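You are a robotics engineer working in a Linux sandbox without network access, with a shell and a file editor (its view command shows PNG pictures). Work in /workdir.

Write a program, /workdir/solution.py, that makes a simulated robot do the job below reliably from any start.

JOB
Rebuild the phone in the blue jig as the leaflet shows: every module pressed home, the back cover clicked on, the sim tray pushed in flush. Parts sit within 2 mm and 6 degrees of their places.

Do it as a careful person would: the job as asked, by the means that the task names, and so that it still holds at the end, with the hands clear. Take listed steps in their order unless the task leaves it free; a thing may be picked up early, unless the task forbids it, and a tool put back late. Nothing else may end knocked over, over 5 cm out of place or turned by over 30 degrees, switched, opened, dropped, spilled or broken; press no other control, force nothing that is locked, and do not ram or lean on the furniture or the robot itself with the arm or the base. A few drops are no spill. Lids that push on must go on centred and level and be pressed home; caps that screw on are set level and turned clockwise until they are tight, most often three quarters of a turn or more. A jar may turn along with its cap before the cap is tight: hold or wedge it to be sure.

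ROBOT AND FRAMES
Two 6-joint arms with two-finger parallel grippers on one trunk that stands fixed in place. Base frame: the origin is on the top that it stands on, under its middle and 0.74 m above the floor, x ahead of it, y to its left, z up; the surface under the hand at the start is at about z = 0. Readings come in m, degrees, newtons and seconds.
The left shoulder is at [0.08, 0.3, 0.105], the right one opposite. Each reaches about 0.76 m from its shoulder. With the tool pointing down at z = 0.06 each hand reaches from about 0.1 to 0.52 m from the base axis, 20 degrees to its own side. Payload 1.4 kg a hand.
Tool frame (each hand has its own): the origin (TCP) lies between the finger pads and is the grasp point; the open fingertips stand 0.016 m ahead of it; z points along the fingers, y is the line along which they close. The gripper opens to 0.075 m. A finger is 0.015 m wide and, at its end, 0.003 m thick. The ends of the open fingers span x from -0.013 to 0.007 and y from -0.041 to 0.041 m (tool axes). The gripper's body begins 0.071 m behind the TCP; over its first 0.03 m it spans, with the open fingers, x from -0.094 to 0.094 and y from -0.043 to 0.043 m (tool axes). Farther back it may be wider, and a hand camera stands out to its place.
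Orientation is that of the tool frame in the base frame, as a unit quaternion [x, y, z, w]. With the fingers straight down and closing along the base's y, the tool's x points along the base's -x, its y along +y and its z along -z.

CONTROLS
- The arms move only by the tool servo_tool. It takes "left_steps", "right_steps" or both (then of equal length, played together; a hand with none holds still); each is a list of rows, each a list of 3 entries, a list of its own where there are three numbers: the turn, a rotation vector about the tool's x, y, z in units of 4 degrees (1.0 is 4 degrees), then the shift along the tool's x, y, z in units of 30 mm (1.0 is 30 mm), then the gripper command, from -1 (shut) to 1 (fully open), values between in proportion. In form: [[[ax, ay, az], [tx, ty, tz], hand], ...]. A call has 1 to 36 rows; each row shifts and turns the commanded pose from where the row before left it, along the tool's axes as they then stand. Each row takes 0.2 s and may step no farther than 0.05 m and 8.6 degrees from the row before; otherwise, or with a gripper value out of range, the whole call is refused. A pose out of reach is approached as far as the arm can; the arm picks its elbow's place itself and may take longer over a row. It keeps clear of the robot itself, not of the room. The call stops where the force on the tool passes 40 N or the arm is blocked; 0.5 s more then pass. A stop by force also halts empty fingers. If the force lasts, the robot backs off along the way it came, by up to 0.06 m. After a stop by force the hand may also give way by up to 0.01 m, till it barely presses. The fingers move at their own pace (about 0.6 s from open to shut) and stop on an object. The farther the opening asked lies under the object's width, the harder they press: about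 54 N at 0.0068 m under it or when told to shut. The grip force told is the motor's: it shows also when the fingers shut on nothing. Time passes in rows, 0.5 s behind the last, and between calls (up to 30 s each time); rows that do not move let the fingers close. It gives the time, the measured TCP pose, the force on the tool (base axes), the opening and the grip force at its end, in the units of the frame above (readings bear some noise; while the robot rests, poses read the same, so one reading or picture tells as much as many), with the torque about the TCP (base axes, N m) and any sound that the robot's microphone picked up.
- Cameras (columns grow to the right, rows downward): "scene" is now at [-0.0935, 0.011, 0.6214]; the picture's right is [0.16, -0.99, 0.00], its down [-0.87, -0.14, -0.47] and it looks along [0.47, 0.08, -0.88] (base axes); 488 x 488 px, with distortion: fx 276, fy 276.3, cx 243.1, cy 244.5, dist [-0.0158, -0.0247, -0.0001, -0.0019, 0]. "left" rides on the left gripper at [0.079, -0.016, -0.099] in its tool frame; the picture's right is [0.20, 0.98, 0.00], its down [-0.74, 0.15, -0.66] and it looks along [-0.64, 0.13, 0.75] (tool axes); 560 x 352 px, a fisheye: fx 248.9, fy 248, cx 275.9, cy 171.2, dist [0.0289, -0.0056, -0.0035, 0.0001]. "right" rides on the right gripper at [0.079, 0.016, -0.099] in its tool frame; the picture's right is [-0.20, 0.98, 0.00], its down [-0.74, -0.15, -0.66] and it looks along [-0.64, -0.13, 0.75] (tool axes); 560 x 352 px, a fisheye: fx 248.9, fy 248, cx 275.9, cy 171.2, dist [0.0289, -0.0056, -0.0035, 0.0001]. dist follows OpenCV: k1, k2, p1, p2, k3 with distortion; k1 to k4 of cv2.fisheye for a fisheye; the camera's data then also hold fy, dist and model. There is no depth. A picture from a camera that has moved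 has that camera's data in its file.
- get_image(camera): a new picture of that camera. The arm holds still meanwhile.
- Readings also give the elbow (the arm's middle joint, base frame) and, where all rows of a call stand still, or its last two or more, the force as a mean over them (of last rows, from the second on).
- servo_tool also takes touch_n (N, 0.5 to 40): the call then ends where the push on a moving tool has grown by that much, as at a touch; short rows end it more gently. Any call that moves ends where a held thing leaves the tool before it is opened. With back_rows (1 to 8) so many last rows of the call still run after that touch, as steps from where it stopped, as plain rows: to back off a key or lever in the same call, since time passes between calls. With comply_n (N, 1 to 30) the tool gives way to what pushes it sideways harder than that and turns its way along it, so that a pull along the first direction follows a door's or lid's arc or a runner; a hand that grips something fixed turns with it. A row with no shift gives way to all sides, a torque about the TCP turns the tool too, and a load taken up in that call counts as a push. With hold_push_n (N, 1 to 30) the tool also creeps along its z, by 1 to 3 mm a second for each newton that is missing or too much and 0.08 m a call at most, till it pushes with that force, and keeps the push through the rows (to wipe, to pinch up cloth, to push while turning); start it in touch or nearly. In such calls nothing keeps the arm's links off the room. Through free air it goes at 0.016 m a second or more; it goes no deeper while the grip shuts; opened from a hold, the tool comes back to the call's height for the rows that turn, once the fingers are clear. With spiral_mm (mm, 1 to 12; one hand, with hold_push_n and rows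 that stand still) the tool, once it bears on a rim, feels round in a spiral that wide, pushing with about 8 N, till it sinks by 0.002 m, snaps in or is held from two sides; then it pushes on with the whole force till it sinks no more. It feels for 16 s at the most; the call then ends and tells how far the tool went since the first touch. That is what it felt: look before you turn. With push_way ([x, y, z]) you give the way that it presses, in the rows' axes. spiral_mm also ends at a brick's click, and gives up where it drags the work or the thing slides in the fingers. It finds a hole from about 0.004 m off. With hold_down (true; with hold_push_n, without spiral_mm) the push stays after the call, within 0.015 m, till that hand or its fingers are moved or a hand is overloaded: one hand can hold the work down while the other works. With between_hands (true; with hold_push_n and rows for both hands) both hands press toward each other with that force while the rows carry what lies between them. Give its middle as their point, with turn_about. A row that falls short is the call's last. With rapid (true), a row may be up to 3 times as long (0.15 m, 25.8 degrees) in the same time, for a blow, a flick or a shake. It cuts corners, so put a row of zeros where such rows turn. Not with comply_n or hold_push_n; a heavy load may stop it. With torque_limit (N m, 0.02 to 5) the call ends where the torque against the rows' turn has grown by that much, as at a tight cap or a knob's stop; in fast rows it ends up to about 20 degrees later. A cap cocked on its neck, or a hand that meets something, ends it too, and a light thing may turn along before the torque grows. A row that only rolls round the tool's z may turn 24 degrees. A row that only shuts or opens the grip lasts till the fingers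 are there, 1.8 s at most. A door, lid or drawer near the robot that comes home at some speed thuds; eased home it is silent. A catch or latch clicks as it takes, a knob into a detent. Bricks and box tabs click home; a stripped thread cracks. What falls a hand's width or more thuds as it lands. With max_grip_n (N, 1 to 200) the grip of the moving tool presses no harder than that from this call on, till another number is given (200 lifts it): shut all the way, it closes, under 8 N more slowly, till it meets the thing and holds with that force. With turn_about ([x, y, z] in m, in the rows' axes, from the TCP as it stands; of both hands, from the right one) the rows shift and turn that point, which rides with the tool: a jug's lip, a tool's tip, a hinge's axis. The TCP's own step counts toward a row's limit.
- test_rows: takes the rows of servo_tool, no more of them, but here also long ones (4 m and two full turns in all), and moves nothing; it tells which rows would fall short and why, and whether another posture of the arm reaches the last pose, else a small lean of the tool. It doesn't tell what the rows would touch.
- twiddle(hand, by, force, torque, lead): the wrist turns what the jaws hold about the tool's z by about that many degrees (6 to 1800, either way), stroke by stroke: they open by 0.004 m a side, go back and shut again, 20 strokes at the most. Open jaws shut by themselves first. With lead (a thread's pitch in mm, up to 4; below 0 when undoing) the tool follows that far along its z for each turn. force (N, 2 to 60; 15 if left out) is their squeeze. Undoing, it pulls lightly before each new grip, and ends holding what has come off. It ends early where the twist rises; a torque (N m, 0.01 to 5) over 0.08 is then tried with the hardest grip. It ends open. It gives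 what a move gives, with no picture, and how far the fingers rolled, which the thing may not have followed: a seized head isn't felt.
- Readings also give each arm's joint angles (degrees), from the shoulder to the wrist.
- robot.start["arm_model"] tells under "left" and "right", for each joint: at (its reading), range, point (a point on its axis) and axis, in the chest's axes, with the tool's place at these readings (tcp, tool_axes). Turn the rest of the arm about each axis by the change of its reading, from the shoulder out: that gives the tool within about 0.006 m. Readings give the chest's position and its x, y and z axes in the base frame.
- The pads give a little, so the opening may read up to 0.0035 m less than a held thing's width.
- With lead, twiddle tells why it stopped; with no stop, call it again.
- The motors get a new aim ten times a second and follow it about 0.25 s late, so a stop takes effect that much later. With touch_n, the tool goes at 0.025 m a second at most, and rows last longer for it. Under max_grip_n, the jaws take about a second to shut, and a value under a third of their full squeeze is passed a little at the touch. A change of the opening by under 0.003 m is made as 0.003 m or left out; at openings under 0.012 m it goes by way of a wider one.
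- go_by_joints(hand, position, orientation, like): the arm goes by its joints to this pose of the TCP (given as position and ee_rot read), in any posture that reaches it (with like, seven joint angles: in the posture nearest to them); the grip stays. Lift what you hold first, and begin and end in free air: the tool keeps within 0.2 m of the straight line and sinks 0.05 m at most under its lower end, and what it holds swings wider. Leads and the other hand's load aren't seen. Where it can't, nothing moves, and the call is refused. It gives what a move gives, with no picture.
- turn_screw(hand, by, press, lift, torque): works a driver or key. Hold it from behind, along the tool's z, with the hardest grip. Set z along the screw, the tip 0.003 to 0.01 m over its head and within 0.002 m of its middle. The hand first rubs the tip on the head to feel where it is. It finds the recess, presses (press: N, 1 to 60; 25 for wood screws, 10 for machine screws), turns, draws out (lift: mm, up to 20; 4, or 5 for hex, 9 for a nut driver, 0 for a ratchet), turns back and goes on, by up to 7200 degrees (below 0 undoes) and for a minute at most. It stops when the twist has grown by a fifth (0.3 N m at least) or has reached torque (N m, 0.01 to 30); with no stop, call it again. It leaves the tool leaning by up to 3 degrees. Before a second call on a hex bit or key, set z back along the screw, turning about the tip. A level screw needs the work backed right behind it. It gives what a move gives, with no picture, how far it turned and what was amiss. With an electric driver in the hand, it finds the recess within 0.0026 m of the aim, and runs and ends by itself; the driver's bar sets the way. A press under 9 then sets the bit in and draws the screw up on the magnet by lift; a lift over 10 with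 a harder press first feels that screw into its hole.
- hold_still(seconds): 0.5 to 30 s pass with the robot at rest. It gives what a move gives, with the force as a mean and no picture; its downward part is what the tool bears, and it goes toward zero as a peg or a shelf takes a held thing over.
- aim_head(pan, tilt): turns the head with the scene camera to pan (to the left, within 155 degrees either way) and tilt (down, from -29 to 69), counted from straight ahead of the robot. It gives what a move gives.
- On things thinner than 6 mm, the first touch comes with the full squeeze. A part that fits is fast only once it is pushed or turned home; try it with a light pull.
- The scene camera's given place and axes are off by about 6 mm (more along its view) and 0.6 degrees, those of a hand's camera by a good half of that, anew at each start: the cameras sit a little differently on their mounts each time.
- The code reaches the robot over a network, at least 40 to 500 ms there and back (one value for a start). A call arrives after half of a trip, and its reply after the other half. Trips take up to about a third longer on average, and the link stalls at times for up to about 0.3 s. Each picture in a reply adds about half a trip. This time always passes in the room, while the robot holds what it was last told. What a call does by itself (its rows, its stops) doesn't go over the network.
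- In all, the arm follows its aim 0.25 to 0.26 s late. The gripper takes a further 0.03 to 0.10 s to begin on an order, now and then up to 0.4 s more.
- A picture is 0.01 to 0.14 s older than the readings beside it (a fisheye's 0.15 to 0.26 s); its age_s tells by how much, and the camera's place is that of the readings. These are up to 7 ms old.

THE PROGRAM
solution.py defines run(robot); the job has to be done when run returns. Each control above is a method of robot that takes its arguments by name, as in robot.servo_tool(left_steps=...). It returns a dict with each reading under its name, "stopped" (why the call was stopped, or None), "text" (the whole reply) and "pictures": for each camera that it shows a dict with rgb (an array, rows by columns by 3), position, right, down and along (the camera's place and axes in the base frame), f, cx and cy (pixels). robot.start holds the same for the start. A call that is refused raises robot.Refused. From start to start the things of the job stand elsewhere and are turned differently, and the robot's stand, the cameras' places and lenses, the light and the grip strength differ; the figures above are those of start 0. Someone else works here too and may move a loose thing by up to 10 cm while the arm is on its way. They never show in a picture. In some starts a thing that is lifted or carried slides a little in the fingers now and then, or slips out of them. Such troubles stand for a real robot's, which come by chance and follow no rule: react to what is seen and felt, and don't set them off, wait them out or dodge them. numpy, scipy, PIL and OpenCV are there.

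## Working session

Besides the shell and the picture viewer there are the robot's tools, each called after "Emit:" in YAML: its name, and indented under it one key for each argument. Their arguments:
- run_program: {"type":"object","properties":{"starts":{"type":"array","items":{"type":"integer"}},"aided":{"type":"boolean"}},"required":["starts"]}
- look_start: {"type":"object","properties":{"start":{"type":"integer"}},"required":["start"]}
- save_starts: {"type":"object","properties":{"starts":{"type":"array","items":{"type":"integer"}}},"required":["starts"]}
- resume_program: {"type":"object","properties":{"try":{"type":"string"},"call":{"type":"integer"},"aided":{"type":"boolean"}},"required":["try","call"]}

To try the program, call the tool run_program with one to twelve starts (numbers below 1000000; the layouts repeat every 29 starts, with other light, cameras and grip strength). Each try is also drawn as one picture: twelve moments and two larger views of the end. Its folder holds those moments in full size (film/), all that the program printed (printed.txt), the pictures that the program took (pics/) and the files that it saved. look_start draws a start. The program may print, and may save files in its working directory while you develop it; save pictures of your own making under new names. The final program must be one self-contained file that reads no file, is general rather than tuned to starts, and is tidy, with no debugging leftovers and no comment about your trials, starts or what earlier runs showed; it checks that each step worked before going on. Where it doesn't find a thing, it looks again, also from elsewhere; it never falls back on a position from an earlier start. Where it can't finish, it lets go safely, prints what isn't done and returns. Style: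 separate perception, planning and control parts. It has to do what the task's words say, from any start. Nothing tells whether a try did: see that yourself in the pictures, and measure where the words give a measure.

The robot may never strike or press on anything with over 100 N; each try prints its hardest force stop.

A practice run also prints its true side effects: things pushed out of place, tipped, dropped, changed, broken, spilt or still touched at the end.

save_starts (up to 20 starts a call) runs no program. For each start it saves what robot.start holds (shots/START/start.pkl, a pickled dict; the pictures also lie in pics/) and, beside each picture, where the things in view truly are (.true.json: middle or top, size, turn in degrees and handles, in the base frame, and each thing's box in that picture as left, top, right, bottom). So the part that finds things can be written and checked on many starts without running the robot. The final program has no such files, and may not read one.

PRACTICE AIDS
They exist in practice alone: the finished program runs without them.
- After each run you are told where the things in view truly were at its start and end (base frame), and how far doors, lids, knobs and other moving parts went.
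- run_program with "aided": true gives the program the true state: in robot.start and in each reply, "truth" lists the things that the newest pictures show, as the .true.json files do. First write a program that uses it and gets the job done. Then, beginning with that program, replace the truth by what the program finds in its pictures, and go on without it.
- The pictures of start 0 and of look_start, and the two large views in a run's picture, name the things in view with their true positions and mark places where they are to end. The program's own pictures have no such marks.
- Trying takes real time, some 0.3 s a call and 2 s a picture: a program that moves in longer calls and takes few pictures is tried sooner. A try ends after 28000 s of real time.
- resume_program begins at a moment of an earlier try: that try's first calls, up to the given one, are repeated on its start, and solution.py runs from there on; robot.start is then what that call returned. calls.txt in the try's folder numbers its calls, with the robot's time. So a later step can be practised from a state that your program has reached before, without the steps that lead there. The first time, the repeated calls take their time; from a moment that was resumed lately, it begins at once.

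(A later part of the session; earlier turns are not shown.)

```bash
cd /workdir && wc -l src/* && cat src/a_geometry.py src/b_models.py
```

```text
   137 src/a_geometry.py
   188 src/b_models.py
   341 src/c_vision.py
   159 src/d_search.py
   143 src/e_estimate.py
   317 src/f_scene.py
   146 src/g_plan.py
   160 src/h_control.py
   394 src/i_job.py
  1985 total
from dataclasses import dataclass, replace
from itertools import islice, product

import cv2
import numpy as np
import scipy.sparse as sparse
from scipy.optimize import least_squares
from scipy.spatial import ConvexHull
from scipy.spatial.transform import Rotation


# ----------------------------------------------------------------------------
# Geometry. Lengths are in mm, angles in degrees, poses are 4 x 4 matrices.
# ----------------------------------------------------------------------------

def pose(shift=(0, 0, 0), turn=(0, 0, 0)):
    """Pose from a shift and a rotation vector."""
    result = np.eye(4)
    result[:3, :3] = Rotation.from_rotvec(turn, degrees=True).as_matrix()
    result[:3, 3] = shift
    return result


def flat_pose(x, y, z=0.0, yaw=0.0):
    return pose((x, y, z), (0, 0, yaw))


def hand_pose(point, yaw, pitch=0.0):
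    """Fingers down at a point. At yaw 0 they close along y and the camera looks toward +x;
    a positive pitch leans the fingers the way the camera looks."""
    return flat_pose(*point, yaw) @ pose(turn=(0, 180 - pitch, 0))


def inverse(frame):
    result = np.eye(4)
    result[:3, :3] = frame[:3, :3].T
    result[:3, 3] = -frame[:3, :3].T @ frame[:3, 3]
    return result


def carry(frame, points):
    return np.asarray(points, float) @ frame[:3, :3].T + frame[:3, 3]


def turn_of(frame):
    return Rotation.from_matrix(frame[..., :3, :3]).as_rotvec(degrees=True)


def twist_of(frame):
    """Shift and rotation vector of a pose, as six numbers."""
    return np.r_[frame[:3, 3], turn_of(frame)]


def yaw_of(frame):
    return np.degrees(np.arctan2(frame[1, 0] - frame[0, 1], frame[0, 0] + frame[1, 1]))


def tilt_of(frame):
    return np.degrees(np.arccos(np.clip(frame[2, 2], -1, 1)))


def raised(frame, height):
    return pose((0, 0, height)) @ frame


def at_height(frame, height):
    return raised(frame, height - frame[2, 3])


def wrap(angle, period=360.0):
    return (angle + period / 2) % period - period / 2


class Solid:
    """A convex piece of a model: the hull of some points, in one colour.
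    With a `floor` colour it is a hollow in the pieces listed before it."""

    def __init__(self, points, colour, floor=None):
        points = np.asarray(points, float)
        planes = ConvexHull(points).equations
        planes = planes[np.unique(planes.round(5) + 0.0, axis=0, return_index=True)[1]]
        self.points, self.colour, self.floor = points, colour, floor
        self.normals, self.offsets = planes[:, :3], -planes[:, 3]
        low, high = points.min(0), points.max(0)
        steps = [np.linspace(a, b, 2 + int((b - a) / 20)) for a, b in zip(low, high)]
        self.cage = np.stack(np.meshgrid(*steps), -1).reshape(-1, 3)


def prism(outline, z0, z1, colour):
    return Solid([(x, y, z) for x, y in outline for z in (z0, z1)], colour)


def rounded(size_x, size_y, radius, steps=4):
    """Outline of a rectangle with round corners, counter-clockwise."""
    outline = []
    for quarter, (sx, sy) in enumerate([(1, 1), (-1, 1), (-1, -1), (1, -1)]):
        for angle in np.radians(90 * quarter + np.linspace(0, 90, steps if radius else 1)):
            outline.append((sx * (size_x / 2 - radius) + radius * np.cos(angle),
                            sy * (size_y / 2 - radius) + radius * np.sin(angle)))
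    return np.array(outline)


def box(x, y, size_x, size_y, z0, z1, colour, radius=0.0):
    return prism(rounded(size_x, size_y, radius) + (x, y), z0, z1, colour)


def span(x0, x1, y0, y1, z0, z1, colour):
    return box((x0 + x1) / 2, (y0 + y1) / 2, abs(x1 - x0), abs(y1 - y0), z0, z1, colour)


def disc(x, y, diameter, z0, z1, colour):
    angles = np.radians(np.arange(0, 360, 22.5))
    radius = 1.013 * diameter / 2
    return prism(np.c_[x + radius * np.cos(angles), y + radius * np.sin(angles)], z0, z1, colour)


def ring(outer, inner, z0, z1, colour):
    """The wall between two outlines with equally many points."""
    return [prism([outer[i - 1], outer[i], inner[i], inner[i - 1]], z0, z1, colour)
            for i in range(len(outer))]


def moved(solids, frame):
    return [Solid(carry(frame, solid.points), solid.colour, solid.floor) for solid in solids]


def surface(solids, places):
    """Height of the solids' top over level places."""
    heights = np.zeros(len(places))
    for solid in solids:
        near = np.flatnonzero(((places > solid.cage[0, :2]) & (places < solid.cage[-1, :2])).all(1))
        gaps, slopes = solid.offsets - places[near] @ solid.normals[:, :2].T, solid.normals[:, 2]
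        levels = gaps / np.where(abs(slopes) < 1e-6, 1e-6, slopes)
        top, bottom = levels[:, slopes > -1e-6].min(1), levels[:, slopes <= -1e-6].max(1)
        changed = (top > bottom) & (top > heights[near])
        heights[near[changed]] = (top if solid.floor is None else np.minimum(bottom, heights[near]))[changed]
    return heights


# ----------------------------------------------------------------------------
# Models of the things. Each has its origin in the middle of its underside and,
# once built in, its axes along the jig's: y toward the phone's camera end.
# ----------------------------------------------------------------------------

COLOURS = {
    "table": (185, 150, 100), "finger": (62, 60, 58), "blue": (55, 125, 215), "pad": (62, 62, 62),
    "screw": (205, 205, 205), "case": (165, 165, 165), "deck": (150, 152, 156), "rib": (62, 62, 64),
    "slot": (15, 15, 15), "pink": (200, 155, 170), "post": (170, 130, 140), "green": (40, 125, 70),
    "navy": (70, 95, 170), "chip": (65, 65, 68), "die": (100, 100, 108), "gold": (220, 175, 60),
    "steel": (200, 200, 202), "copper": (215, 125, 65), "white": (225, 225, 215), "black": (55, 55, 55),
    "red": (190, 55, 50), "glass": (50, 52, 65), "yellow": (240, 200, 60), "orange": (230, 140, 40),
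    "teal": (65, 165, 160),
}

POST_TOP = 14.0
DECK = 28.0
RIM = 30.0
POCKETS = [  # middle, size and floor
    (-5.5, -12.3, 43.5, 47.9, 25.4), (0, -57.1, 54.2, 12.1, 25.4), (-14, -43.7, 26.3, 12.7, 25.4),
    (6.4, -43.7, 12.7, 12.7, 25.5), (18.6, 55.1, 14.7, 14.4, 24.6), (1.9, 55.1, 13.4, 13.3, 25.1),
    (-16.6, 55, 18.2, 11.2, 25.2)]


def jig_solids():
    solids = [box(0, 0, 83.5, 180.2, 0, 5.7, "blue"), box(0, 0, 51.9, 144.5, 5.7, 22, "pad")]
    for a in (1, -1):
        solids.append(span(-16, 16, 66.6 * a, 72.2 * a, 5.7, 26.9, "blue"))
        for b in (1, -1):
            solids += [disc(34.2 * a, 82.4 * b, 5.6, 5.7, 7.5, "screw"),
                       span(30.6 * a, 36.1 * a, 44.2 * b, 58.2 * b, 5.7, 26.9, "blue")]
    outer, inner = rounded(56.75, 128.75, 3.75, 3), rounded(55, 127, 2.85, 3)
    solids += [box(0, 0, 60, 132, 22.4, DECK - 0.07, "case", 5.4), prism(inner, 26, DECK, "deck")]
    for x, y, size_x, size_y, _ in POCKETS:
        low, high = rounded(size_x, size_y, 0) + (x, y), rounded(size_x + 2.15, size_y + 2.15, 0) + (x, y)
        solids.append(Solid([(*p, DECK - 0.7) for p in low] + [(*p, DECK + 0.02) for p in high], "rib", "deck"))
    for x, y, size_x, size_y, floor in POCKETS:
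        solids.append(Solid(box(x, y, size_x, size_y, floor, DECK - 0.68, "rib").points, "rib", "deck"))
    solids += ring(outer, inner, 25, RIM, "rib")
    solids += [box(0, y, 55.2, 1.24, 27, 29.05, "rib") for y in (46.35, 12.2)]
    return solids + [span(-30.03, -29, 20.7, 37.5, 25.2, 27.15, "slot")]


def finger_solids(opening, margin=0.0):
    """Both fingers in the tip's axes: the tool's, moved to the middle of the fingertips' edge."""
    sections = [(-0.8, -6, 6, -0.14, 2.7), (-27.3, -30.7, 5.7, 0.83, 7.66), (-67.7, -56.7, 6, 3.3, 24.4)]
    corners = [[(x, 0.5065 * opening + y, z + margin) for x in (back - margin, front + margin)
                for y in (inner - margin, outer + margin)] for z, back, front, inner, outer in sections]
    return [Solid(np.array(lower + upper) * (1, side, 1), "finger")
            for side in (1, -1) for lower, upper in zip(corners, corners[1:])]


TIP_IN_TOOL = pose((-0.8, 0, 16.5))
TIP_LENGTH = 12.0
WIDEST = 75.0
PALM = [span(-30, 9, -80, 80, -96, -62, "finger")]
GRIPPER_BODY = np.array([(x, y, -87.5) for x in (-94, 94) for y in (-43, 0, 43)] + [(-10, y, -70) for y in (-85, 85)])


@dataclass
class Grip:
    """A way to hold a part: the hand's yaws, the place of the fingertips' middle,
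    the part's width there, and the pitches that the hand may have, best first."""
    yaws: tuple
    point: tuple
    width: float
    pitches: tuple = (0, 5, -5, 10, -10, 15, -15, 20, -20)


ACROSS_X, ACROSS_Y = (90, -90), (0, 180)


@dataclass(eq=False)
class Part:
    """`grips` are listed best first. `post` is its stand's place and size on its rest.
    It looks the same after a turn by `symmetry`, and its underside is `hollow` so deep.
    `lies` are the poses in which it can lie on a level top: face up, face down, and on its sides."""
    name: str
    solids: list
    rest: str
    post: tuple
    seat: tuple
    grips: list
    snaps: bool = True
    symmetry: float = 360.0
    hollow: float = 0.0

    def __post_init__(self):
        self.size = np.ptp(np.vstack([solid.points for solid in self.solids]), axis=0)
        self.top = self.height((0, 0))
        half = self.size[:2] / 2 - 0.6
        grid = np.stack(np.meshgrid(*[np.linspace(-end, end, 2 + int(end)) for end in half]), -1).reshape(-1, 2)
        tops = surface(self.solids, grid)
        sole = self.hollow * (abs(grid) < half - 0.1).all(1)
        self.skin = np.vstack([np.c_[grid, sole][tops > 0], np.c_[grid, tops][tops > 0]])
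        self.centre = pose((0, 0, self.size[2] / 2))
        sides = [(90, 0, 0), (0, 90, 0), (-90, 0, 0), (0, -90, 0)][:int(np.ceil(self.symmetry / 90))]
        self.lies = []
        for turn in [(0, 0, 0), (180, 0, 0)] + sides:
            height = abs(pose(turn=turn)[2, :3]) @ self.size
            if height < 7 * self.size[2]:
                self.lies.append(pose((0, 0, height / 2), turn) @ inverse(self.centre))

    def height(self, place):
        return surface(self.solids, np.array([place[:2]], float))[0]


def both_ways(size_x, size_y, z):
    return [Grip(ACROSS_Y, (0, 0, z), size_y), Grip(ACROSS_X, (0, 0, z), size_x)]


def shield_solids(size_x, size_y, height, colour, holes):
    inside = Solid(box(0, 0, size_x - 1.6, size_y - 1.6, -0.02, 2, colour).points, colour, colour)
    return [box(0, 0, size_x, size_y, 0, height, colour, 1.5), inside] + [
        box(*hole, 1.1, 1.1, 2.2, height + 0.03, "black") for hole in holes]


def camera_solids(side, barrel, glass, colour):
    return [box(0, 0, side, side, 0, 5.1, "steel"), disc(0, 0, barrel, 1, 7.8, colour), disc(0, 0, glass, 1, 7.9, "glass")]


PORT_BOARD = Part(
    "port board",
    [box(0, 0, 53.7, 11.5, 0, 1.35, "navy"), box(22.3, 2.2, 7.6, 6.3, 0.5, 2.3, "gold"),
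     box(11, 0, 6, 7.9, 0.5, 4.3, "chip"), box(0, -1.5, 8.4, 7.4, 0.5, 4.2, "steel"),
     box(-17.1, 0, 11.9, 7.9, 0.5, 4.3, "chip")],
    "module rest", (-45.1, -42.1, 34.6, 7.6, 14), (0, -57.1, 25.4),
    [Grip(ACROSS_Y, (0, 0, -1.4), 11.5), Grip(ACROSS_Y, (-17.1, 0, 1.4), 7.9), Grip(ACROSS_Y, (13, 0, 1.4), 7.9)])
MAIN_BOARD = Part(
    "main board",
    [box(0, 0, 53.7, 32.1, 0, 1.6, "green"), box(-10, 0, 23, 19, 1, 3.65, "chip"), box(-10, 0, 12.1, 12.2, 1, 3.75, "die"),
     box(15, 8, 13.8, 9.9, 1, 3.55, "chip"), box(22.3, -11.2, 6.6, 6, 1, 1.9, "gold")],
    "board rest", (-45, 30, 39.5, 20.5, 14.3), (0, 29.3, DECK), both_ways(53.7, 32, -1.2) + [Grip(ACROSS_Y, (-10, 0, 1.6), 19)])
RADIO_SHIELD = Part(
    "radio shield", shield_solids(16.8, 12.9, 2.8, "copper", [(-4, 0), (4, 0)]),
    "board rest", (60.1, -40.1, 10.4, 7.4, 16), (15, 37.3, 29.5), both_ways(17, 13, 0), symmetry=180, hollow=2)
SHIELD_PLATE = Part(
    "shield plate", shield_solids(26.1, 22.1, 3, "steel", product((-8, 0, 8), (-6, 6))),
    "board rest", (-55, -28.2, 17.2, 14.5, 16), (-10, 29.3, 29.5), both_ways(26, 22, 0), symmetry=180, hollow=2)
EARPIECE = Part(
    "earpiece", [box(0, 0, 17.1, 9.9, 0, 6, "white", 0.8), box(0, 0, 12.8, 4.8, 1, 6.05, "chip")],
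    "board rest", (60.2, -2.1, 11.4, 7.2, 14), (-16.6, 55, 25.2), both_ways(17, 10, 3), snaps=False, symmetry=180)
SMALL_CAMERA = Part(
    "small camera", camera_solids(11.5, 10.1, 5.75, "red"),
    "board rest", (60.2, 36, 7.7, 7.9, 14), (1.9, 55.1, 25.1), both_ways(11.5, 11.5, 2.3), symmetry=90)
LARGE_CAMERA = Part(
    "large camera", camera_solids(12.5, 10.9, 6.7, "black"),
    "board rest", (18, 36, 8.6, 8.3, 14), (18.6, 55.1, 24.6), both_ways(12.5, 12.5, 2.3), symmetry=90)
MOTOR = Part(
    "vibration motor", [disc(0, 0, 11.3, 0, 5.7, "gold"), disc(0, 0, 7, 1, 5.8, "chip")],
    "module rest", (14.1, -2, 7.6, 7.5, 14), (6.4, -43.7, 25.5), both_ways(11.3, 11.3, 2.7), snaps=False, symmetry=0.1)
LOUDSPEAKER = Part(
    "loudspeaker", [box(0, 0, 25.7, 11.9, 0, 6.4, "black", 1), box(0, 0, 18.3, 8.3, 1, 6.5, "steel")],
    "module rest", (14.1, -42.1, 17.8, 7.7, 14), (-14, -43.7, 25.4), both_ways(25.7, 12, 3.2), symmetry=180)
BATTERY = Part(
    "battery", [box(0, 0, 42.5, 47.2, 0, 5.95, "chip"), span(-21.2, 21.2, 17.4, 23.65, 5, 6, "yellow")],
    "module rest", (-46.1, 24.2, 28, 33, 14), (-5.5, -12.3, 25.4), both_ways(42.5, 47, 2.8)[::-1], snaps=False)
LINK_STRIP = Part(
    "link strip",
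    [box(0, 0, 8.4, 76, 0, 2.25, "orange")] + [box(0, y, 7.9, 7.7, 2.25, 4.6, "steel") for y in (-34.2, 34.2)],
    "module rest", (60.3, 4, 5.4, 47.4, 14), (22.3, -18, 28.1),
    [Grip(ACROSS_X, (0, y, -0.5), 8.4) for y in (0, -18, 18, -32, 32)], symmetry=180)
BACK_COVER = Part(
    "back cover",
    [box(0, 0, 59.5, 132, 0, 7.6, "teal", 5.7), box(10.6, 54.7, 33.8, 18.2, 1, 7.7, "black", 4.7),
     disc(18.9, 54.7, 12.1, 1, 7.8, "steel"), disc(2.5, 54.7, 10.8, 1, 7.8, "steel"),
     disc(18.9, 54.7, 9.4, 1, 7.85, "glass"), disc(2.5, 54.7, 8.35, 1, 7.85, "glass")],
    None, None, (0, 0, DECK), [Grip(ACROSS_X, (0, y, 2.5), 60) for y in (0, -25, 25)], hollow=5)
SIM_TRAY = Part(
    "sim tray",
    [span(-12.6, 15.1, -8.05, 8.05, 0, 1.45, "steel"), span(-15.1, -12.6, -8, 8, 0, 1.75, "teal"),
     span(-8, 7.8, -5.5, 5.5, 0.5, 1.55, "white"), span(-2.8, 6.3, -3.85, 3.85, 0.5, 1.6, "gold")],
    "board rest", (2, -28.2, 19.8, 11.5, 14), (-15, 29.1, 25.1),
    [Grip((0,), (-10, 0, -3.2), 16, (30, 25, 35)), Grip((0,), (-12.5, 0, -2.4), 16, (20, 15)),
     Grip((0,), (-14.5, 0, -1.4), 16, (10, 5, 0))], snaps=False)

LEAFLET_ORDER = [PORT_BOARD, MAIN_BOARD, RADIO_SHIELD, SHIELD_PLATE, EARPIECE, SMALL_CAMERA, LARGE_CAMERA,
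                 LOUDSPEAKER, MOTOR, BATTERY, LINK_STRIP, BACK_COVER, SIM_TRAY]


def rest_solids(name):
    return [box(0, 0, 170, 120, 0, 6, "pink")] + [
        box(*part.post[:4], 6, part.post[4], "post") for part in LEAFLET_ORDER if part.rest == name]


FIXTURES = {"jig": jig_solids(), "board rest": rest_solids("board rest"), "module rest": rest_solids("module rest")}
```

```bash
cd /workdir && cat src/c_vision.py src/d_search.py
```

```text
# ----------------------------------------------------------------------------
# Perception: cameras, drawing of models, and fitting them to pictures.
# ----------------------------------------------------------------------------

class Lens:
    """Projection of one camera, with a table of rays, several to a pixel."""

    FINE = 2

    def __init__(self, picture):
        self.focal = np.array([picture["f"], picture["fy"]], float)
        self.centre = np.array([picture["cx"], picture["cy"]], float)
        self.dist = np.array(picture["dist"], float)
        self.model = picture["model"]
        self.fisheye = self.model == "fisheye"
        self.height, self.width = picture["rgb"].shape[:2]
        n = self.FINE
        row, column = np.mgrid[:self.height * n, :self.width * n]
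        fine = np.stack([column + (row % n + 0.5) / n, row + (n - 0.5 - column % n) / n], -1) / n - 0.5
        self.fine_rays = np.ascontiguousarray(np.moveaxis(self.rays(fine), -1, 0), np.float32)
        self.pixel_rays = self.rays(np.stack(np.mgrid[:self.height, :self.width][::-1], -1))
        self.usable = self.pixel_rays[..., 2] > np.cos(np.radians(60))

    def reduced(self, scale):
        """The same lens with pixels that are so many times larger."""
        (f, fy), (cx, cy) = self.focal / scale, (self.centre + 0.5) / scale - 0.5
        return Lens({"f": f, "fy": fy, "cx": cx, "cy": cy, "dist": self.dist, "model": self.model,
                     "rgb": np.empty((self.height // scale, self.width // scale))})

    def _bend(self, flat):
        """Distorted image coordinates of ideal ones."""
        r2 = (flat ** 2).sum(-1, keepdims=True)
        if self.fisheye:
            return flat * (1 + r2 * np.polyval(self.dist[::-1], r2))
        k1, k2, p1, p2, k3 = self.dist
        x, y = flat[..., :1], flat[..., 1:]
        skew = np.concatenate([2 * p1 * x * y + p2 * (r2 + 2 * x * x),
                               2 * p2 * x * y + p1 * (r2 + 2 * y * y)], -1)
        return flat * (1 + r2 * np.polyval([k3, k2, k1], r2)) + skew

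    def project(self, points):
        """Pixels of points given in the camera's axes."""
        if self.fisheye:
            off_axis = np.maximum(np.linalg.norm(points[..., :2], axis=-1, keepdims=True), 1e-9)
            flat = points[..., :2] / off_axis * np.minimum(np.arctan2(off_axis, points[..., 2:]), 1.6)
        else:
            flat = np.clip(points[..., :2] / np.maximum(points[..., 2:], 1e-3), -1.1, 1.1)
        return self._bend(flat) * self.focal + self.centre

    def rays(self, pixels):
        """Unit directions of pixels, in the camera's axes."""
        bent = (np.asarray(pixels, float) - self.centre) / self.focal
        flat = bent.copy()
        for _ in range(6):
            flat += bent - self._bend(flat)
        size = np.maximum(np.linalg.norm(flat, axis=-1, keepdims=True), 1e-9)
        angle = size if self.fisheye else np.arctan(size)
        return np.concatenate([flat / size * np.sin(angle), np.cos(angle)], -1)


@dataclass
class Body:
    """A model in a camera's view. `freedom` is how far it may be off (shift and
    turn in its own axes, about `pivot`); None holds it. A `mask` only hides."""
    solids: list
    pose: np.ndarray
    freedom: tuple = None
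    pivot: tuple = (0, 0, 0)
    mask: bool = False
    covariance: np.ndarray = None
    match: float = 0.0
    evidence: float = 0.0
    pixels: int = 0


def window_of(lens, bodies, margin):
    """The part of the picture that holds these bodies, as a pair of slices."""
    pixels = np.vstack([lens.project(carry(body.pose, solid.cage))
                        for body in bodies for solid in body.solids])
    size = (lens.width, lens.height)
    low = np.clip(pixels.min(0) - margin, 0, size).astype(int)
    high = np.clip(pixels.max(0) + margin + 1, 0, size).astype(int)
    return slice(low[1], high[1]), slice(low[0], high[0])


class Drawing:
    """Bodies ray-cast into a window. Faces of a body that have one colour and
    one direction form a patch; patch 0 is the background. Up is the first body's z unless it is given."""

    def __init__(self, lens, bodies, window, up=None):
        n = lens.FINE
        rows, columns = window
        rays = lens.fine_rays[:, rows.start * n:rows.stop * n, columns.start * n:columns.stop * n]
        self.shape = rows.stop - rows.start, columns.stop - columns.start
        self.fine = n
        self.nearness = np.zeros(rays.shape[1:], np.float32)
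        self.patch = np.zeros(rays.shape[1:], np.int32)
        patches = {(-1, "table", True): 0}
        corner = np.array([columns.start, rows.start])
        for index, body in enumerate(bodies):
            eye, sky = inverse(body.pose)[:3, 3], (bodies[0].pose[:3, 2] if up is None else up) @ body.pose[:3, :3]
            cages = lens.project(carry(body.pose, np.vstack([solid.cage for solid in body.solids])))
            starts = np.cumsum([0] + [len(solid.cage) for solid in body.solids[:-1]])
            lows = np.maximum((np.minimum.reduceat(cages, starts) - corner - 1) * n, 0).astype(int)
            highs = np.maximum((np.maximum.reduceat(cages, starts) - corner + 2) * n, 0).astype(int)
            for solid, low, high in zip(body.solids, lows, highs):
                area = slice(low[1], high[1]), slice(low[0], high[0])
                gap = solid.offsets - solid.normals @ eye
                front = gap < 0
                if self.patch[area].size == 0 or not front.any():
                    continue
                slopes = solid.normals @ body.pose[:3, :3].T / np.where(abs(gap) < 1e-6, 1e-6, gap)[:, None]
                local = rays[(slice(None),) + area]
                entries = np.tensordot(slopes[front].astype(np.float32), local, 1)
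                exits = np.tensordot(slopes[~front].astype(np.float32), local, 1)
                enter, leave, present = entries.min(0), exits.max(0), self.nearness[area]
                if solid.floor is None:
                    hit = enter > np.maximum(leave, present)
                    normals, face, depth = solid.normals[front], entries[:, hit].argmin(0), enter
                else:
                    hit = (enter > present) & (leave < present)
                    normals, face, depth = -solid.normals[~front], exits[:, hit].argmax(0), leave
                keys = [(index, solid.floor if solid.floor and normal[2] > 0.99 else solid.colour, normal @ sky > 0.42,
                         *np.round(normal * 1.2).astype(int).tolist()) for normal in normals]
                present[hit] = depth[hit]
                self.patch[area][hit] = np.array([patches.setdefault(key, len(patches)) for key in keys])[face]
        self.keys = list(patches)
        self.owner = np.array([key[0] for key in patches])
        self.colours = np.array([np.multiply(COLOURS[key[1]], 1.0 if key[2] else 0.6) for key in patches])

    def coarse(self, fine_map):
        return cv2.resize(fine_map.astype(np.float32), self.shape[::-1], interpolation=cv2.INTER_AREA)

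    def paint(self, colours=None):
        return self.coarse((self.colours if colours is None else colours).astype(np.float32)[self.patch])

    def share(self, indices):
        """How much of each pixel shows one of these bodies."""
        return self.coarse(np.isin(self.owner, indices)[self.patch])

    def cover(self):
        """Sparse matrix: how much of each pixel shows each patch."""
        height, width = self.shape
        n = self.fine
        patches = self.patch.reshape(height, n, width, n).transpose(0, 2, 1, 3).ravel()
        matrix = sparse.csr_matrix((np.full(patches.size, 1 / n ** 2), patches,
                                    np.arange(0, patches.size + 1, n * n)), (height * width, len(self.owner)))
        matrix.sum_duplicates()
        return matrix

    def foremost(self, reach):
        """Nearness and body of the nearest surface within reach of each pixel."""
        nearness = self.nearness[::self.fine, ::self.fine]
        owner = self.owner[self.patch[::self.fine, ::self.fine]]
        code = np.floor(nearness * 1e7) * 16 + owner + 1
        code = cv2.dilate(code, np.ones((2 * reach + 1,) * 2, np.uint8))
        return code // 16 / 1e7, (code % 16).astype(int) - 1


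def soften(image, sigma):
    return cv2.GaussianBlur(image, (0, 0), sigma, borderType=cv2.BORDER_REPLICATE)


def grow(mask, reach):
    return cv2.dilate(mask.astype(np.uint8), np.ones((2 * reach + 1,) * 2, np.uint8)) > 0


def image_flow(lens, body, points):
    """Pixels that points of a body move per mm of its shift and degree of its turn."""
    pivot = body.pose @ pose(body.pivot)
    axes, lever = pivot[:3, :3].T, points - pivot[:3, 3]
    motions = [np.broadcast_to(axis, points.shape) for axis in axes]
    motions += [np.radians(np.cross(axis, lever)) for axis in axes]
    here = lens.project(points)
    return np.stack([(lens.project(points + 0.01 * motion) - here) / 0.01 for motion in motions], -1)


def visible_area(lens, drawing, bodies, window, reach):
    hidden = drawing.share([i for i, body in enumerate(bodies) if body.mask]) > 0
    return lens.usable[window] & ~grow(hidden, reach)


def texture(image, scale, reach=3.0):
    """Local contrasts of brightness and hue, at a reduced size."""
    logarithm = np.log(image + 20)
    grey = logarithm.mean(-1, keepdims=True)
    mixed = (0.6 * grey + 1.6 * (logarithm - grey)).astype(np.float32)
    if scale > 1:
        height, width = mixed.shape[0] // scale, mixed.shape[1] // scale
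        mixed = cv2.resize(mixed[:height * scale, :width * scale], (width, height), interpolation=cv2.INTER_AREA)
    return soften(mixed, 0.6) - soften(mixed, reach)


def align_body(lens, image, bodies, body, reach, scale):
    """Rough alignment from up to `reach` pixels off: small tiles of the drawing are
    matched all around their places, and the pose that suits most of them is taken."""
    half, radius = 5, int(np.ceil(reach / scale))
    window = window_of(lens, [body], (half + 2) * scale)
    window = tuple(slice(part.start // scale * scale, part.stop // scale * scale) for part in window)
    if min(part.stop - part.start for part in window) < (2 * half + 2) * scale:
        return 0.0
    drawing = Drawing(lens, [other for other in bodies if not other.mask], window)
    index = [other is body for other in bodies if not other.mask].index(True)
    drawn = texture(drawing.paint(), scale)
    border = radius + half
    seen = cv2.copyMakeBorder(texture(image, scale), *[border] * 4, cv2.BORDER_CONSTANT)
    nearness, owner = (layer[scale // 2::scale, scale // 2::scale] for layer in drawing.foremost(2 * scale))
    clear = visible_area(lens, Drawing(lens, bodies, window), bodies, window, 3 * scale)
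    strength = np.linalg.norm(np.stack(np.gradient(drawn, axis=(0, 1)), -1), axis=(2, 3))
    strength *= (owner == index) & clear[scale // 2::scale, scale // 2::scale]
    spots = np.argwhere(strength[half:-half, half:-half] > 0.04) + half
    if len(spots) < 12:
        return 0.0
    spots = spots[np.random.default_rng(0).permutation(len(spots))[:160]]
    origin = np.array([window[0].start, window[1].start]) // scale
    scores = []
    for row, column in spots:
        tile = drawn[row - half:row + half + 1, column - half:column + half + 1]
        top, left = origin + (row, column)
        area = seen[top:top + 2 * border + 1, left:left + 2 * border + 1]
        power = cv2.boxFilter((area ** 2).sum(-1), -1, tile.shape[:2], normalize=False)[half:-half, half:-half]
        own = (tile ** 2).sum()
        scores.append(cv2.matchTemplate(area, tile, cv2.TM_CCORR) / np.sqrt(own * (power + 0.15 * own)))
    scores = np.array(scores).reshape(len(spots), -1)
    liking = np.exp(9 * (scores - 0.5)) + 0.3
    shifts = np.stack(np.mgrid[-radius:radius + 1, -radius:radius + 1][::-1], -1).reshape(-1, 2).astype(float)
    pixels = (spots + origin)[:, ::-1] * scale + (scale - 1) / 2
    flow = image_flow(lens, body, lens.rays(pixels) / nearness[tuple(spots.T)][:, None]) / scale
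    stiffness = np.diag(1 / np.square(body.freedom))
    gain = np.linalg.solve(np.einsum("pia,pib->ab", flow, flow) / len(spots) + 0.02 * stiffness, flow.mean(0).T)
    votes = soften(np.log(liking).mean(0).reshape(2 * radius + 1, -1), 1.2).ravel()
    step = gain @ shifts[np.argmax(votes - 0.01 * np.einsum("si,ai,ab,bj,sj->s", shifts, gain, stiffness, gain, shifts))]
    for width in (4, 3, 3, 2, 2, 2, 1.4, 1.4, 1.4, 1, 1, 1, 1):
        apart = shifts - (flow @ step)[:, None]
        belief = liking * np.exp(-(apart ** 2).sum(-1) / (2 * width ** 2))
        belief /= belief.sum(1, keepdims=True) + 1e-9
        mean = np.einsum("ps,psi->pi", belief, apart)
        scatter = (apart * belief[..., None]).transpose(0, 2, 1) @ apart - mean[:, :, None] * mean[:, None]
        values, vectors = np.linalg.eigh(np.eye(2) - scatter / width ** 2)
        firmness = vectors * values.clip(0.25, 1)[:, None] @ vectors.transpose(0, 2, 1)
        trust = 0.2 / width ** 2
        information = trust * np.einsum("pia,pij,pjb->ab", flow, firmness, flow) + stiffness
        step = step + np.linalg.solve(information, trust * np.einsum("pia,pi->a", flow, mean) - stiffness @ step)
    body.pose = body.pose @ pose(body.pivot) @ pose(step[:3], step[3:]) @ inverse(pose(body.pivot))
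    return float((belief * scores).sum(1).mean())


class Comparison:
    """A drawing set against the picture. The patches' colours, a slowly changing
    light and the sharpness are fitted first, so that only the geometry is left to differ."""

    BLUR = 0.7
    LIGHT_REACH = 5.0
    COLOUR_TRUST = 0.6

    def __init__(self, lens, image, bodies, window):
        self.drawing = drawing = Drawing(lens, bodies, window)
        self.seen = image[window]
        prior = soften(drawing.paint(), self.BLUR)
        seams = (cv2.morphologyEx(drawing.patch.astype(np.float32), cv2.MORPH_GRADIENT, np.ones((3, 3), np.uint8)) > 0)
        self.valid = visible_area(lens, drawing, bodies, window, 3) & grow(drawing.coarse(seams) > 0, 2)
        model = self._fit_colours(prior)
        self.slope = np.stack(np.gradient(model, axis=(1, 0)), -1)
        crispness = model - soften(model, 0.9)
        amount = ((self.seen - model) * crispness)[self.valid].sum() / ((crispness[self.valid] ** 2).sum() + 1)
        self.model = model + np.clip(amount, -1.0, 1.0) * crispness
        self.error = self.seen - self.model
        contrast = cv2.dilate(np.linalg.norm(self.slope, axis=(2, 3)), np.ones((3, 3), np.uint8))
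        self.weight = self.valid / (50 + (0.2 * contrast) ** 2 + soften((self.error ** 2).sum(-1), 0.8))

    def _fit_colours(self, prior):
        drawing, used = self.drawing, self.valid.ravel()
        gain = (self.seen[self.valid].sum(0) + 1) / (prior[self.valid].sum(0) + 1)
        expected = drawing.colours * gain
        taps = cv2.getGaussianKernel(5, self.BLUR).ravel()
        height, width = drawing.shape
        down, across = (sparse.diags(taps, np.arange(-2, 3), (size, size)) for size in drawing.shape)
        cover = (sparse.kron(down, sparse.eye(width), "csr")[used] @
                 (sparse.kron(sparse.eye(height), across, "csr") @ drawing.cover()))
        cover = sparse.diags(1 / np.asarray(cover.sum(1)).ravel()) @ cover
        normal = (cover.T @ cover).toarray() + self.COLOUR_TRUST * np.eye(len(expected))
        weight = self.valid[..., None].astype(np.float32)
        brightness = soften(self.seen * weight, self.LIGHT_REACH) + 0.5
        self.light = np.ones_like(prior)
        for _ in range(3):
            target = (self.seen / self.light)[self.valid]
            self.colours = np.linalg.solve(normal, cover.T @ target + self.COLOUR_TRUST * expected).clip(1)
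            model = soften(drawing.paint(self.colours), self.BLUR)
            self.light = brightness / (soften(model * weight, self.LIGHT_REACH) + 0.5)
        return model * self.light


def fit_bodies(lens, image, bodies, rounds=4, focus=None):
    """Fine alignment: move the free bodies until their drawing agrees with the picture."""
    free = [(i, body, body.pose.copy()) for i, body in enumerate(bodies) if body.freedom is not None]
    for _ in range(rounds):
        window = window_of(lens, focus or [body for _, body, _ in free], 5)
        if min(part.stop - part.start for part in window) < 8:
            return
        state = Comparison(lens, image, bodies, window)
        nearness, owner = state.drawing.foremost(3)
        seen_slope = np.stack(np.gradient(state.seen, axis=(1, 0)), -1)
        largest = 0.0
        for index, body, start in free:
            mine = (owner == index) & state.valid
            flow = image_flow(lens, body, lens.pixel_rays[window][mine] / nearness[mine, None])
            change = -(state.slope[mine] @ flow)
            weighted = change * state.weight[mine, None, None] / 4
            information = np.einsum("pca,pcb->ab", weighted, change)
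            pull = np.einsum("pca,pc->a", weighted, state.error[mine])
            stiffness = 1 / np.square(body.freedom)
            pivot = body.pose @ pose(body.pivot)
            offset = twist_of(inverse(start @ pose(body.pivot)) @ pivot)
            covariance = np.linalg.inv(information + np.diag(stiffness))
            step = covariance @ (1.3 * pull - stiffness * offset)
            body.pose = pivot @ pose(step[:3], step[3:]) @ inverse(pose(body.pivot))
            body.covariance = covariance
            body.pixels = int(mine.sum())
            body.match = float((seen_slope[mine] * state.slope[mine]).sum() /
                               (np.linalg.norm(seen_slope[mine]) * np.linalg.norm(state.slope[mine]) + 1e-9))
            largest = max(largest, np.sqrt(np.square(flow @ step).sum() / max(body.pixels, 1)))
        if largest < 0.04:
            return


def weigh_evidence(lens, image, bodies, body):
    """How much better the picture agrees with the models' own colours with this body than without."""
    window = window_of(lens, [body], 8)
    if min(part.stop - part.start for part in window) < 8:
        return 0.0
    drawings = [Drawing(lens, group, window) for group in (bodies, [other for other in bodies if other is not body])]
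    area = grow(drawings[0].share([[other is body for other in bodies].index(True)]) > 0.5, 2)
    area &= visible_area(lens, drawings[0], bodies, window, 1)
    if area.sum() < 40:
        return 0.0
    seen, *drawn = (texture(picture, 1, 4.0)[area].ravel()
                    for picture in [image[window]] + [soften(drawing.paint(), 0.7) for drawing in drawings])
    present, absent = (seen @ one / (np.linalg.norm(seen) * np.linalg.norm(one) + 1e-9) for one in drawn)
    return float(present - max(absent, 0))


def camera_pose(picture):
    """Where a picture says that its camera was."""
    result = np.eye(4)
    result[:3, :3] = Rotation.from_matrix(np.c_[picture["right"], picture["down"], picture["along"]]).as_matrix()
    result[:3, 3] = np.multiply(picture["position"], 1000)
    return result


def top_view(lens, image, camera, area, height, cell):
    """The picture laid onto a level plane: rows run along y, columns along x."""
    x, y = np.meshgrid(np.arange(area[0], area[1], cell), np.arange(area[2], area[3], cell))
    points = carry(inverse(camera), np.stack([x, y, np.full(x.shape, height)], -1))
    pixels = lens.project(points).astype(np.float32)
    inside = cv2.remap(lens.usable.astype(np.uint8), pixels, None, cv2.INTER_NEAREST) * (points[..., 2] > 0)
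    return cv2.remap(image, pixels, None, cv2.INTER_LINEAR, borderMode=cv2.BORDER_REPLICATE), inside > 0, pixels


def top_drawing(solids, cell):
    """A model seen from straight above, in the layout of `top_view`, and where it has features."""
    radius = max(np.linalg.norm(solid.points[:, :2], axis=1).max() for solid in solids)
    half, distance = int(radius / cell) + 6, 5000.0
    lens = Lens({"f": distance / cell, "fy": distance / cell, "cx": half, "cy": half, "dist": np.zeros(5),
                 "model": "plain", "rgb": np.empty((2 * half + 1, 2 * half + 1))})
    drawing = Drawing(lens, [Body(solids, pose((0, 0, distance), (180, 0, 0)))], (slice(0, 2 * half + 1),) * 2)
    return drawing.paint()[::-1], grow(drawing.share([0])[::-1] > 0, 3)


def propose_places(lens, image, camera, solids, area, height, cell, count):
    """Likeliest places (x, y, yaw) of a model lying level in an area, best first."""
    drawn, outline = top_drawing(solids, cell)
    half = len(drawn) // 2
    wider = np.add(area, np.multiply([-1, 1, -1, 1], half * cell))
    seen, inside, _ = top_view(lens, image, camera, wider, height, cell)
    seen, drawn = texture(seen, 1, 6.0) * inside[..., None], texture(drawn, 1, 6.0) * outline[..., None]
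    energy, own = (seen ** 2).sum(-1), (drawn ** 2).sum()
    yaws = np.linspace(-180, 180, 4 * max(6, half // 2), endpoint=False)
    scores = []
    for yaw in yaws:
        turn = cv2.getRotationMatrix2D((half, half), -yaw, 1)
        tile, shape = (cv2.warpAffine(layer, turn, outline.shape) for layer in (drawn, outline.astype(np.float32)))
        power = cv2.matchTemplate(energy, shape, cv2.TM_CCORR).clip(0)
        scores.append(cv2.matchTemplate(seen, tile, cv2.TM_CCORR) / np.sqrt(own * (power + 0.2 * own)))
    scores, places, near = np.array(scores), [], max(2, half // 4)
    for _ in range(count):
        turn, row, column = np.unravel_index(scores.argmax(), scores.shape)
        places.append((area[0] + column * cell, area[2] + row * cell, yaws[turn], scores.max()))
        scores[abs(wrap(yaws - yaws[turn])) < 50, max(row - near, 0):row + near, max(column - near, 0):column + near] = -1
    return places


def tones(colours):
    """Brightness and two hues, on a logarithmic scale."""
    return np.log(np.float32(colours) + 15) @ np.float32([[1 / 3, 1, 0.5], [1 / 3, -1, 0.5], [1 / 3, 0, -1]])


class Backdrop:
    """A picture set against a drawing of all that is known to be there. It tells
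    for each pixel how much likelier it is to show a face of some other colour."""

    OWN_SPREAD = np.float32([0.14, 0.035, 0.04])
    OTHER_SPREAD = np.float32([0.2, 0.055, 0.07])
    SHADES = {True: (0.7, 1.0, 1.35), False: (0.3, 0.45, 0.7)}
    GLARES = (0, 25, 60, 130)
    CHANCE = 4.0

    def __init__(self, lens, image, bodies):
        whole = slice(0, lens.height), slice(0, lens.width)
        drawing = Drawing(lens, bodies, whole)
        self.lens, self.seen, self.known = lens, tones(image), {}
        self.visible = visible_area(lens, drawing, bodies, whole, 2)
        self.nearness = drawing.nearness[::lens.FINE, ::lens.FINE]
        patch = np.where(self.visible, drawing.patch[::lens.FINE, ::lens.FINE], -1)
        gain = np.median(image[patch == 0], 0) / COLOURS["table"]
        usual = colours = drawing.colours * gain
        light = np.ones(patch.shape + (1,), np.float32)
        for _ in range(2):
            found = np.array([np.median(np.vstack([(image / light)[patch == index], *[colour] * 9]), 0)
                              for index, colour in enumerate(usual)])
            level = (found.sum(1, keepdims=True) / usual.sum(1, keepdims=True)).clip(0.5, 1.6)
            colours = found.clip(0.82 * level * usual, 1.22 * level * usual)
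            drawn = soften(drawing.paint(colours), 0.9)
            apart = self.seen - tones(drawn * light)
            weight = self.visible * np.exp(-((apart / (0.5, 0.06, 0.06)) ** 2).sum(-1) / 2).astype(np.float32)
            light = light * np.exp(soften(weight * apart[..., 0], 20) / (soften(weight, 20) + 0.01))[..., None]
        self.light, expected = light * gain, tones(drawn * light)
        likeness = []
        for shift in product((-2, 0, 2), repeat=2):
            apart = self.seen - np.roll(expected, shift, (0, 1))
            apart[..., 0] /= np.where(apart[..., 0] < 0, 2, 1)
            likeness.append(self._density(apart, self.OWN_SPREAD))
        self.likeness = np.log(np.max(likeness, 0) + self.CHANCE)

    @staticmethod
    def _density(apart, spread):
        return np.exp(-np.square(apart / spread).sum(-1) / 2) / spread.prod() / 15.7

    def odds(self, colour, upward):
        if (colour, upward) not in self.known:
            looks = [np.multiply(COLOURS[colour], shade) + glare for shade in self.SHADES[upward] for glare in self.GLARES]
            density = np.mean([self._density(self.seen - tones((look * self.light).clip(0, 255)), self.OTHER_SPREAD) for look in looks], 0)
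            self.known[colour, upward] = np.float32(self.visible * (np.log(density + self.CHANCE / 4) - self.likeness + 0.7))
        return self.known[colour, upward]

    def salience(self, solids):
        return np.max([self.odds(solid.colour, upward) for solid in solids for upward in (True, False)], 0)

    def spots(self, camera, part, area, count):
        """Pixels around which there is a blot of a part's colours and about its size, best first."""
        radius = np.sqrt(part.size[0] * part.size[1]) / 2
        seen, inside, pixels = top_view(self.lens, self.salience(part.solids).clip(0), camera, area, 15, radius / 4)
        blots = soften(seen * inside, 2.5) - 0.8 * soften(seen * inside, 7)
        peaks = np.argwhere((blots == cv2.dilate(blots, np.ones((7, 7), np.uint8))) & (blots > 0.03))
        return [pixels[tuple(peak)] for peak in sorted(peaks, key=lambda peak: -blots[tuple(peak)])[:count]]

    def guesses(self, camera, part, spot):
        """For each way of lying, the pose near a pixel that suits the picture best, with a score."""
        column, row = spot.round().astype(int).clip(3)
        ray = camera[:3, :3] @ self.lens.rays(spot)
        distance = 1 / max(self.nearness[row - 3:row + 4, column - 3:column + 4].max(), -ray[2] / camera[2, 3])
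        extent = part.size.max() * self.lens.focal[0] / distance
        scale = max(1, int(extent / 22))
        lens, reach, maps = self.lens.reduced(scale), int(0.4 * extent / scale) + 2, {}
        found = []
        for lie in part.lies:
            period = part.symmetry if abs(lie[2, 2]) > 0.5 else 360
            middle = camera[:3, 3] + ray * (distance + (lie @ part.centre)[2, 3] / ray[2])
            options = []
            for yaw in np.arange(0, period, 15):
                place = flat_pose(*middle, yaw) @ at_height(lie @ part.centre, 0) @ inverse(part.centre)
                bodies = [Body(part.solids, inverse(camera) @ place)]
                window = window_of(lens, bodies, 1)
                if min(side.stop - side.start for side in window) < 3:
                    continue
                drawing, scores = Drawing(lens, bodies, window, inverse(camera)[:3, 2]), 0
                for face in {key[1:3] for key in drawing.keys[1:]}:
                    if face not in maps:
                        odds = self.odds(*face)[:lens.height * scale, :lens.width * scale]
                        maps[face] = np.pad(cv2.resize(odds, (lens.width, lens.height), interpolation=cv2.INTER_AREA), reach)
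                    share = drawing.coarse(np.array([key[1:3] == face for key in drawing.keys])[drawing.patch])
                    area = maps[face][window[0].start:window[0].stop + 2 * reach, window[1].start:window[1].stop + 2 * reach]
                    scores = scores + cv2.matchTemplate(area, share, cv2.TM_CCORR)
                _, score, _, shift = cv2.minMaxLoc(np.float32(scores))
                other = camera[:3, :3] @ self.lens.rays(spot + (np.array(shift) - reach) * scale)
                options.append((score * (scale * distance / self.lens.focal[0]) ** 2,
                                pose((middle[2] - camera[2, 3]) * (other / other[2] - ray / ray[2])) @ place))
            found += sorted(options, key=lambda option: -option[0])[:1]
        return found

    def support(self, bodies, body):
        """Mean odds of the pixels that a body covers, how many there are, and how salient the pixels around it are."""
        window = window_of(self.lens, [body], 8)
        drawing = Drawing(self.lens, bodies + [body], window)
        total = sum((drawing.coarse(np.array([key[:3] == face for key in drawing.keys])[drawing.patch]) * self.odds(*face[1:])[window]).sum()
                    for face in {key[:3] for key in drawing.keys if key[0] == len(bodies)})
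        inside = drawing.share([len(bodies)]) * self.visible[window]
        around = grow(inside > 0.2, 5) & ~grow(inside > 0.2, 2)
        return total / (inside.sum() + 10), inside.sum(), self.salience(body.solids)[window][around].clip(0).mean()
```

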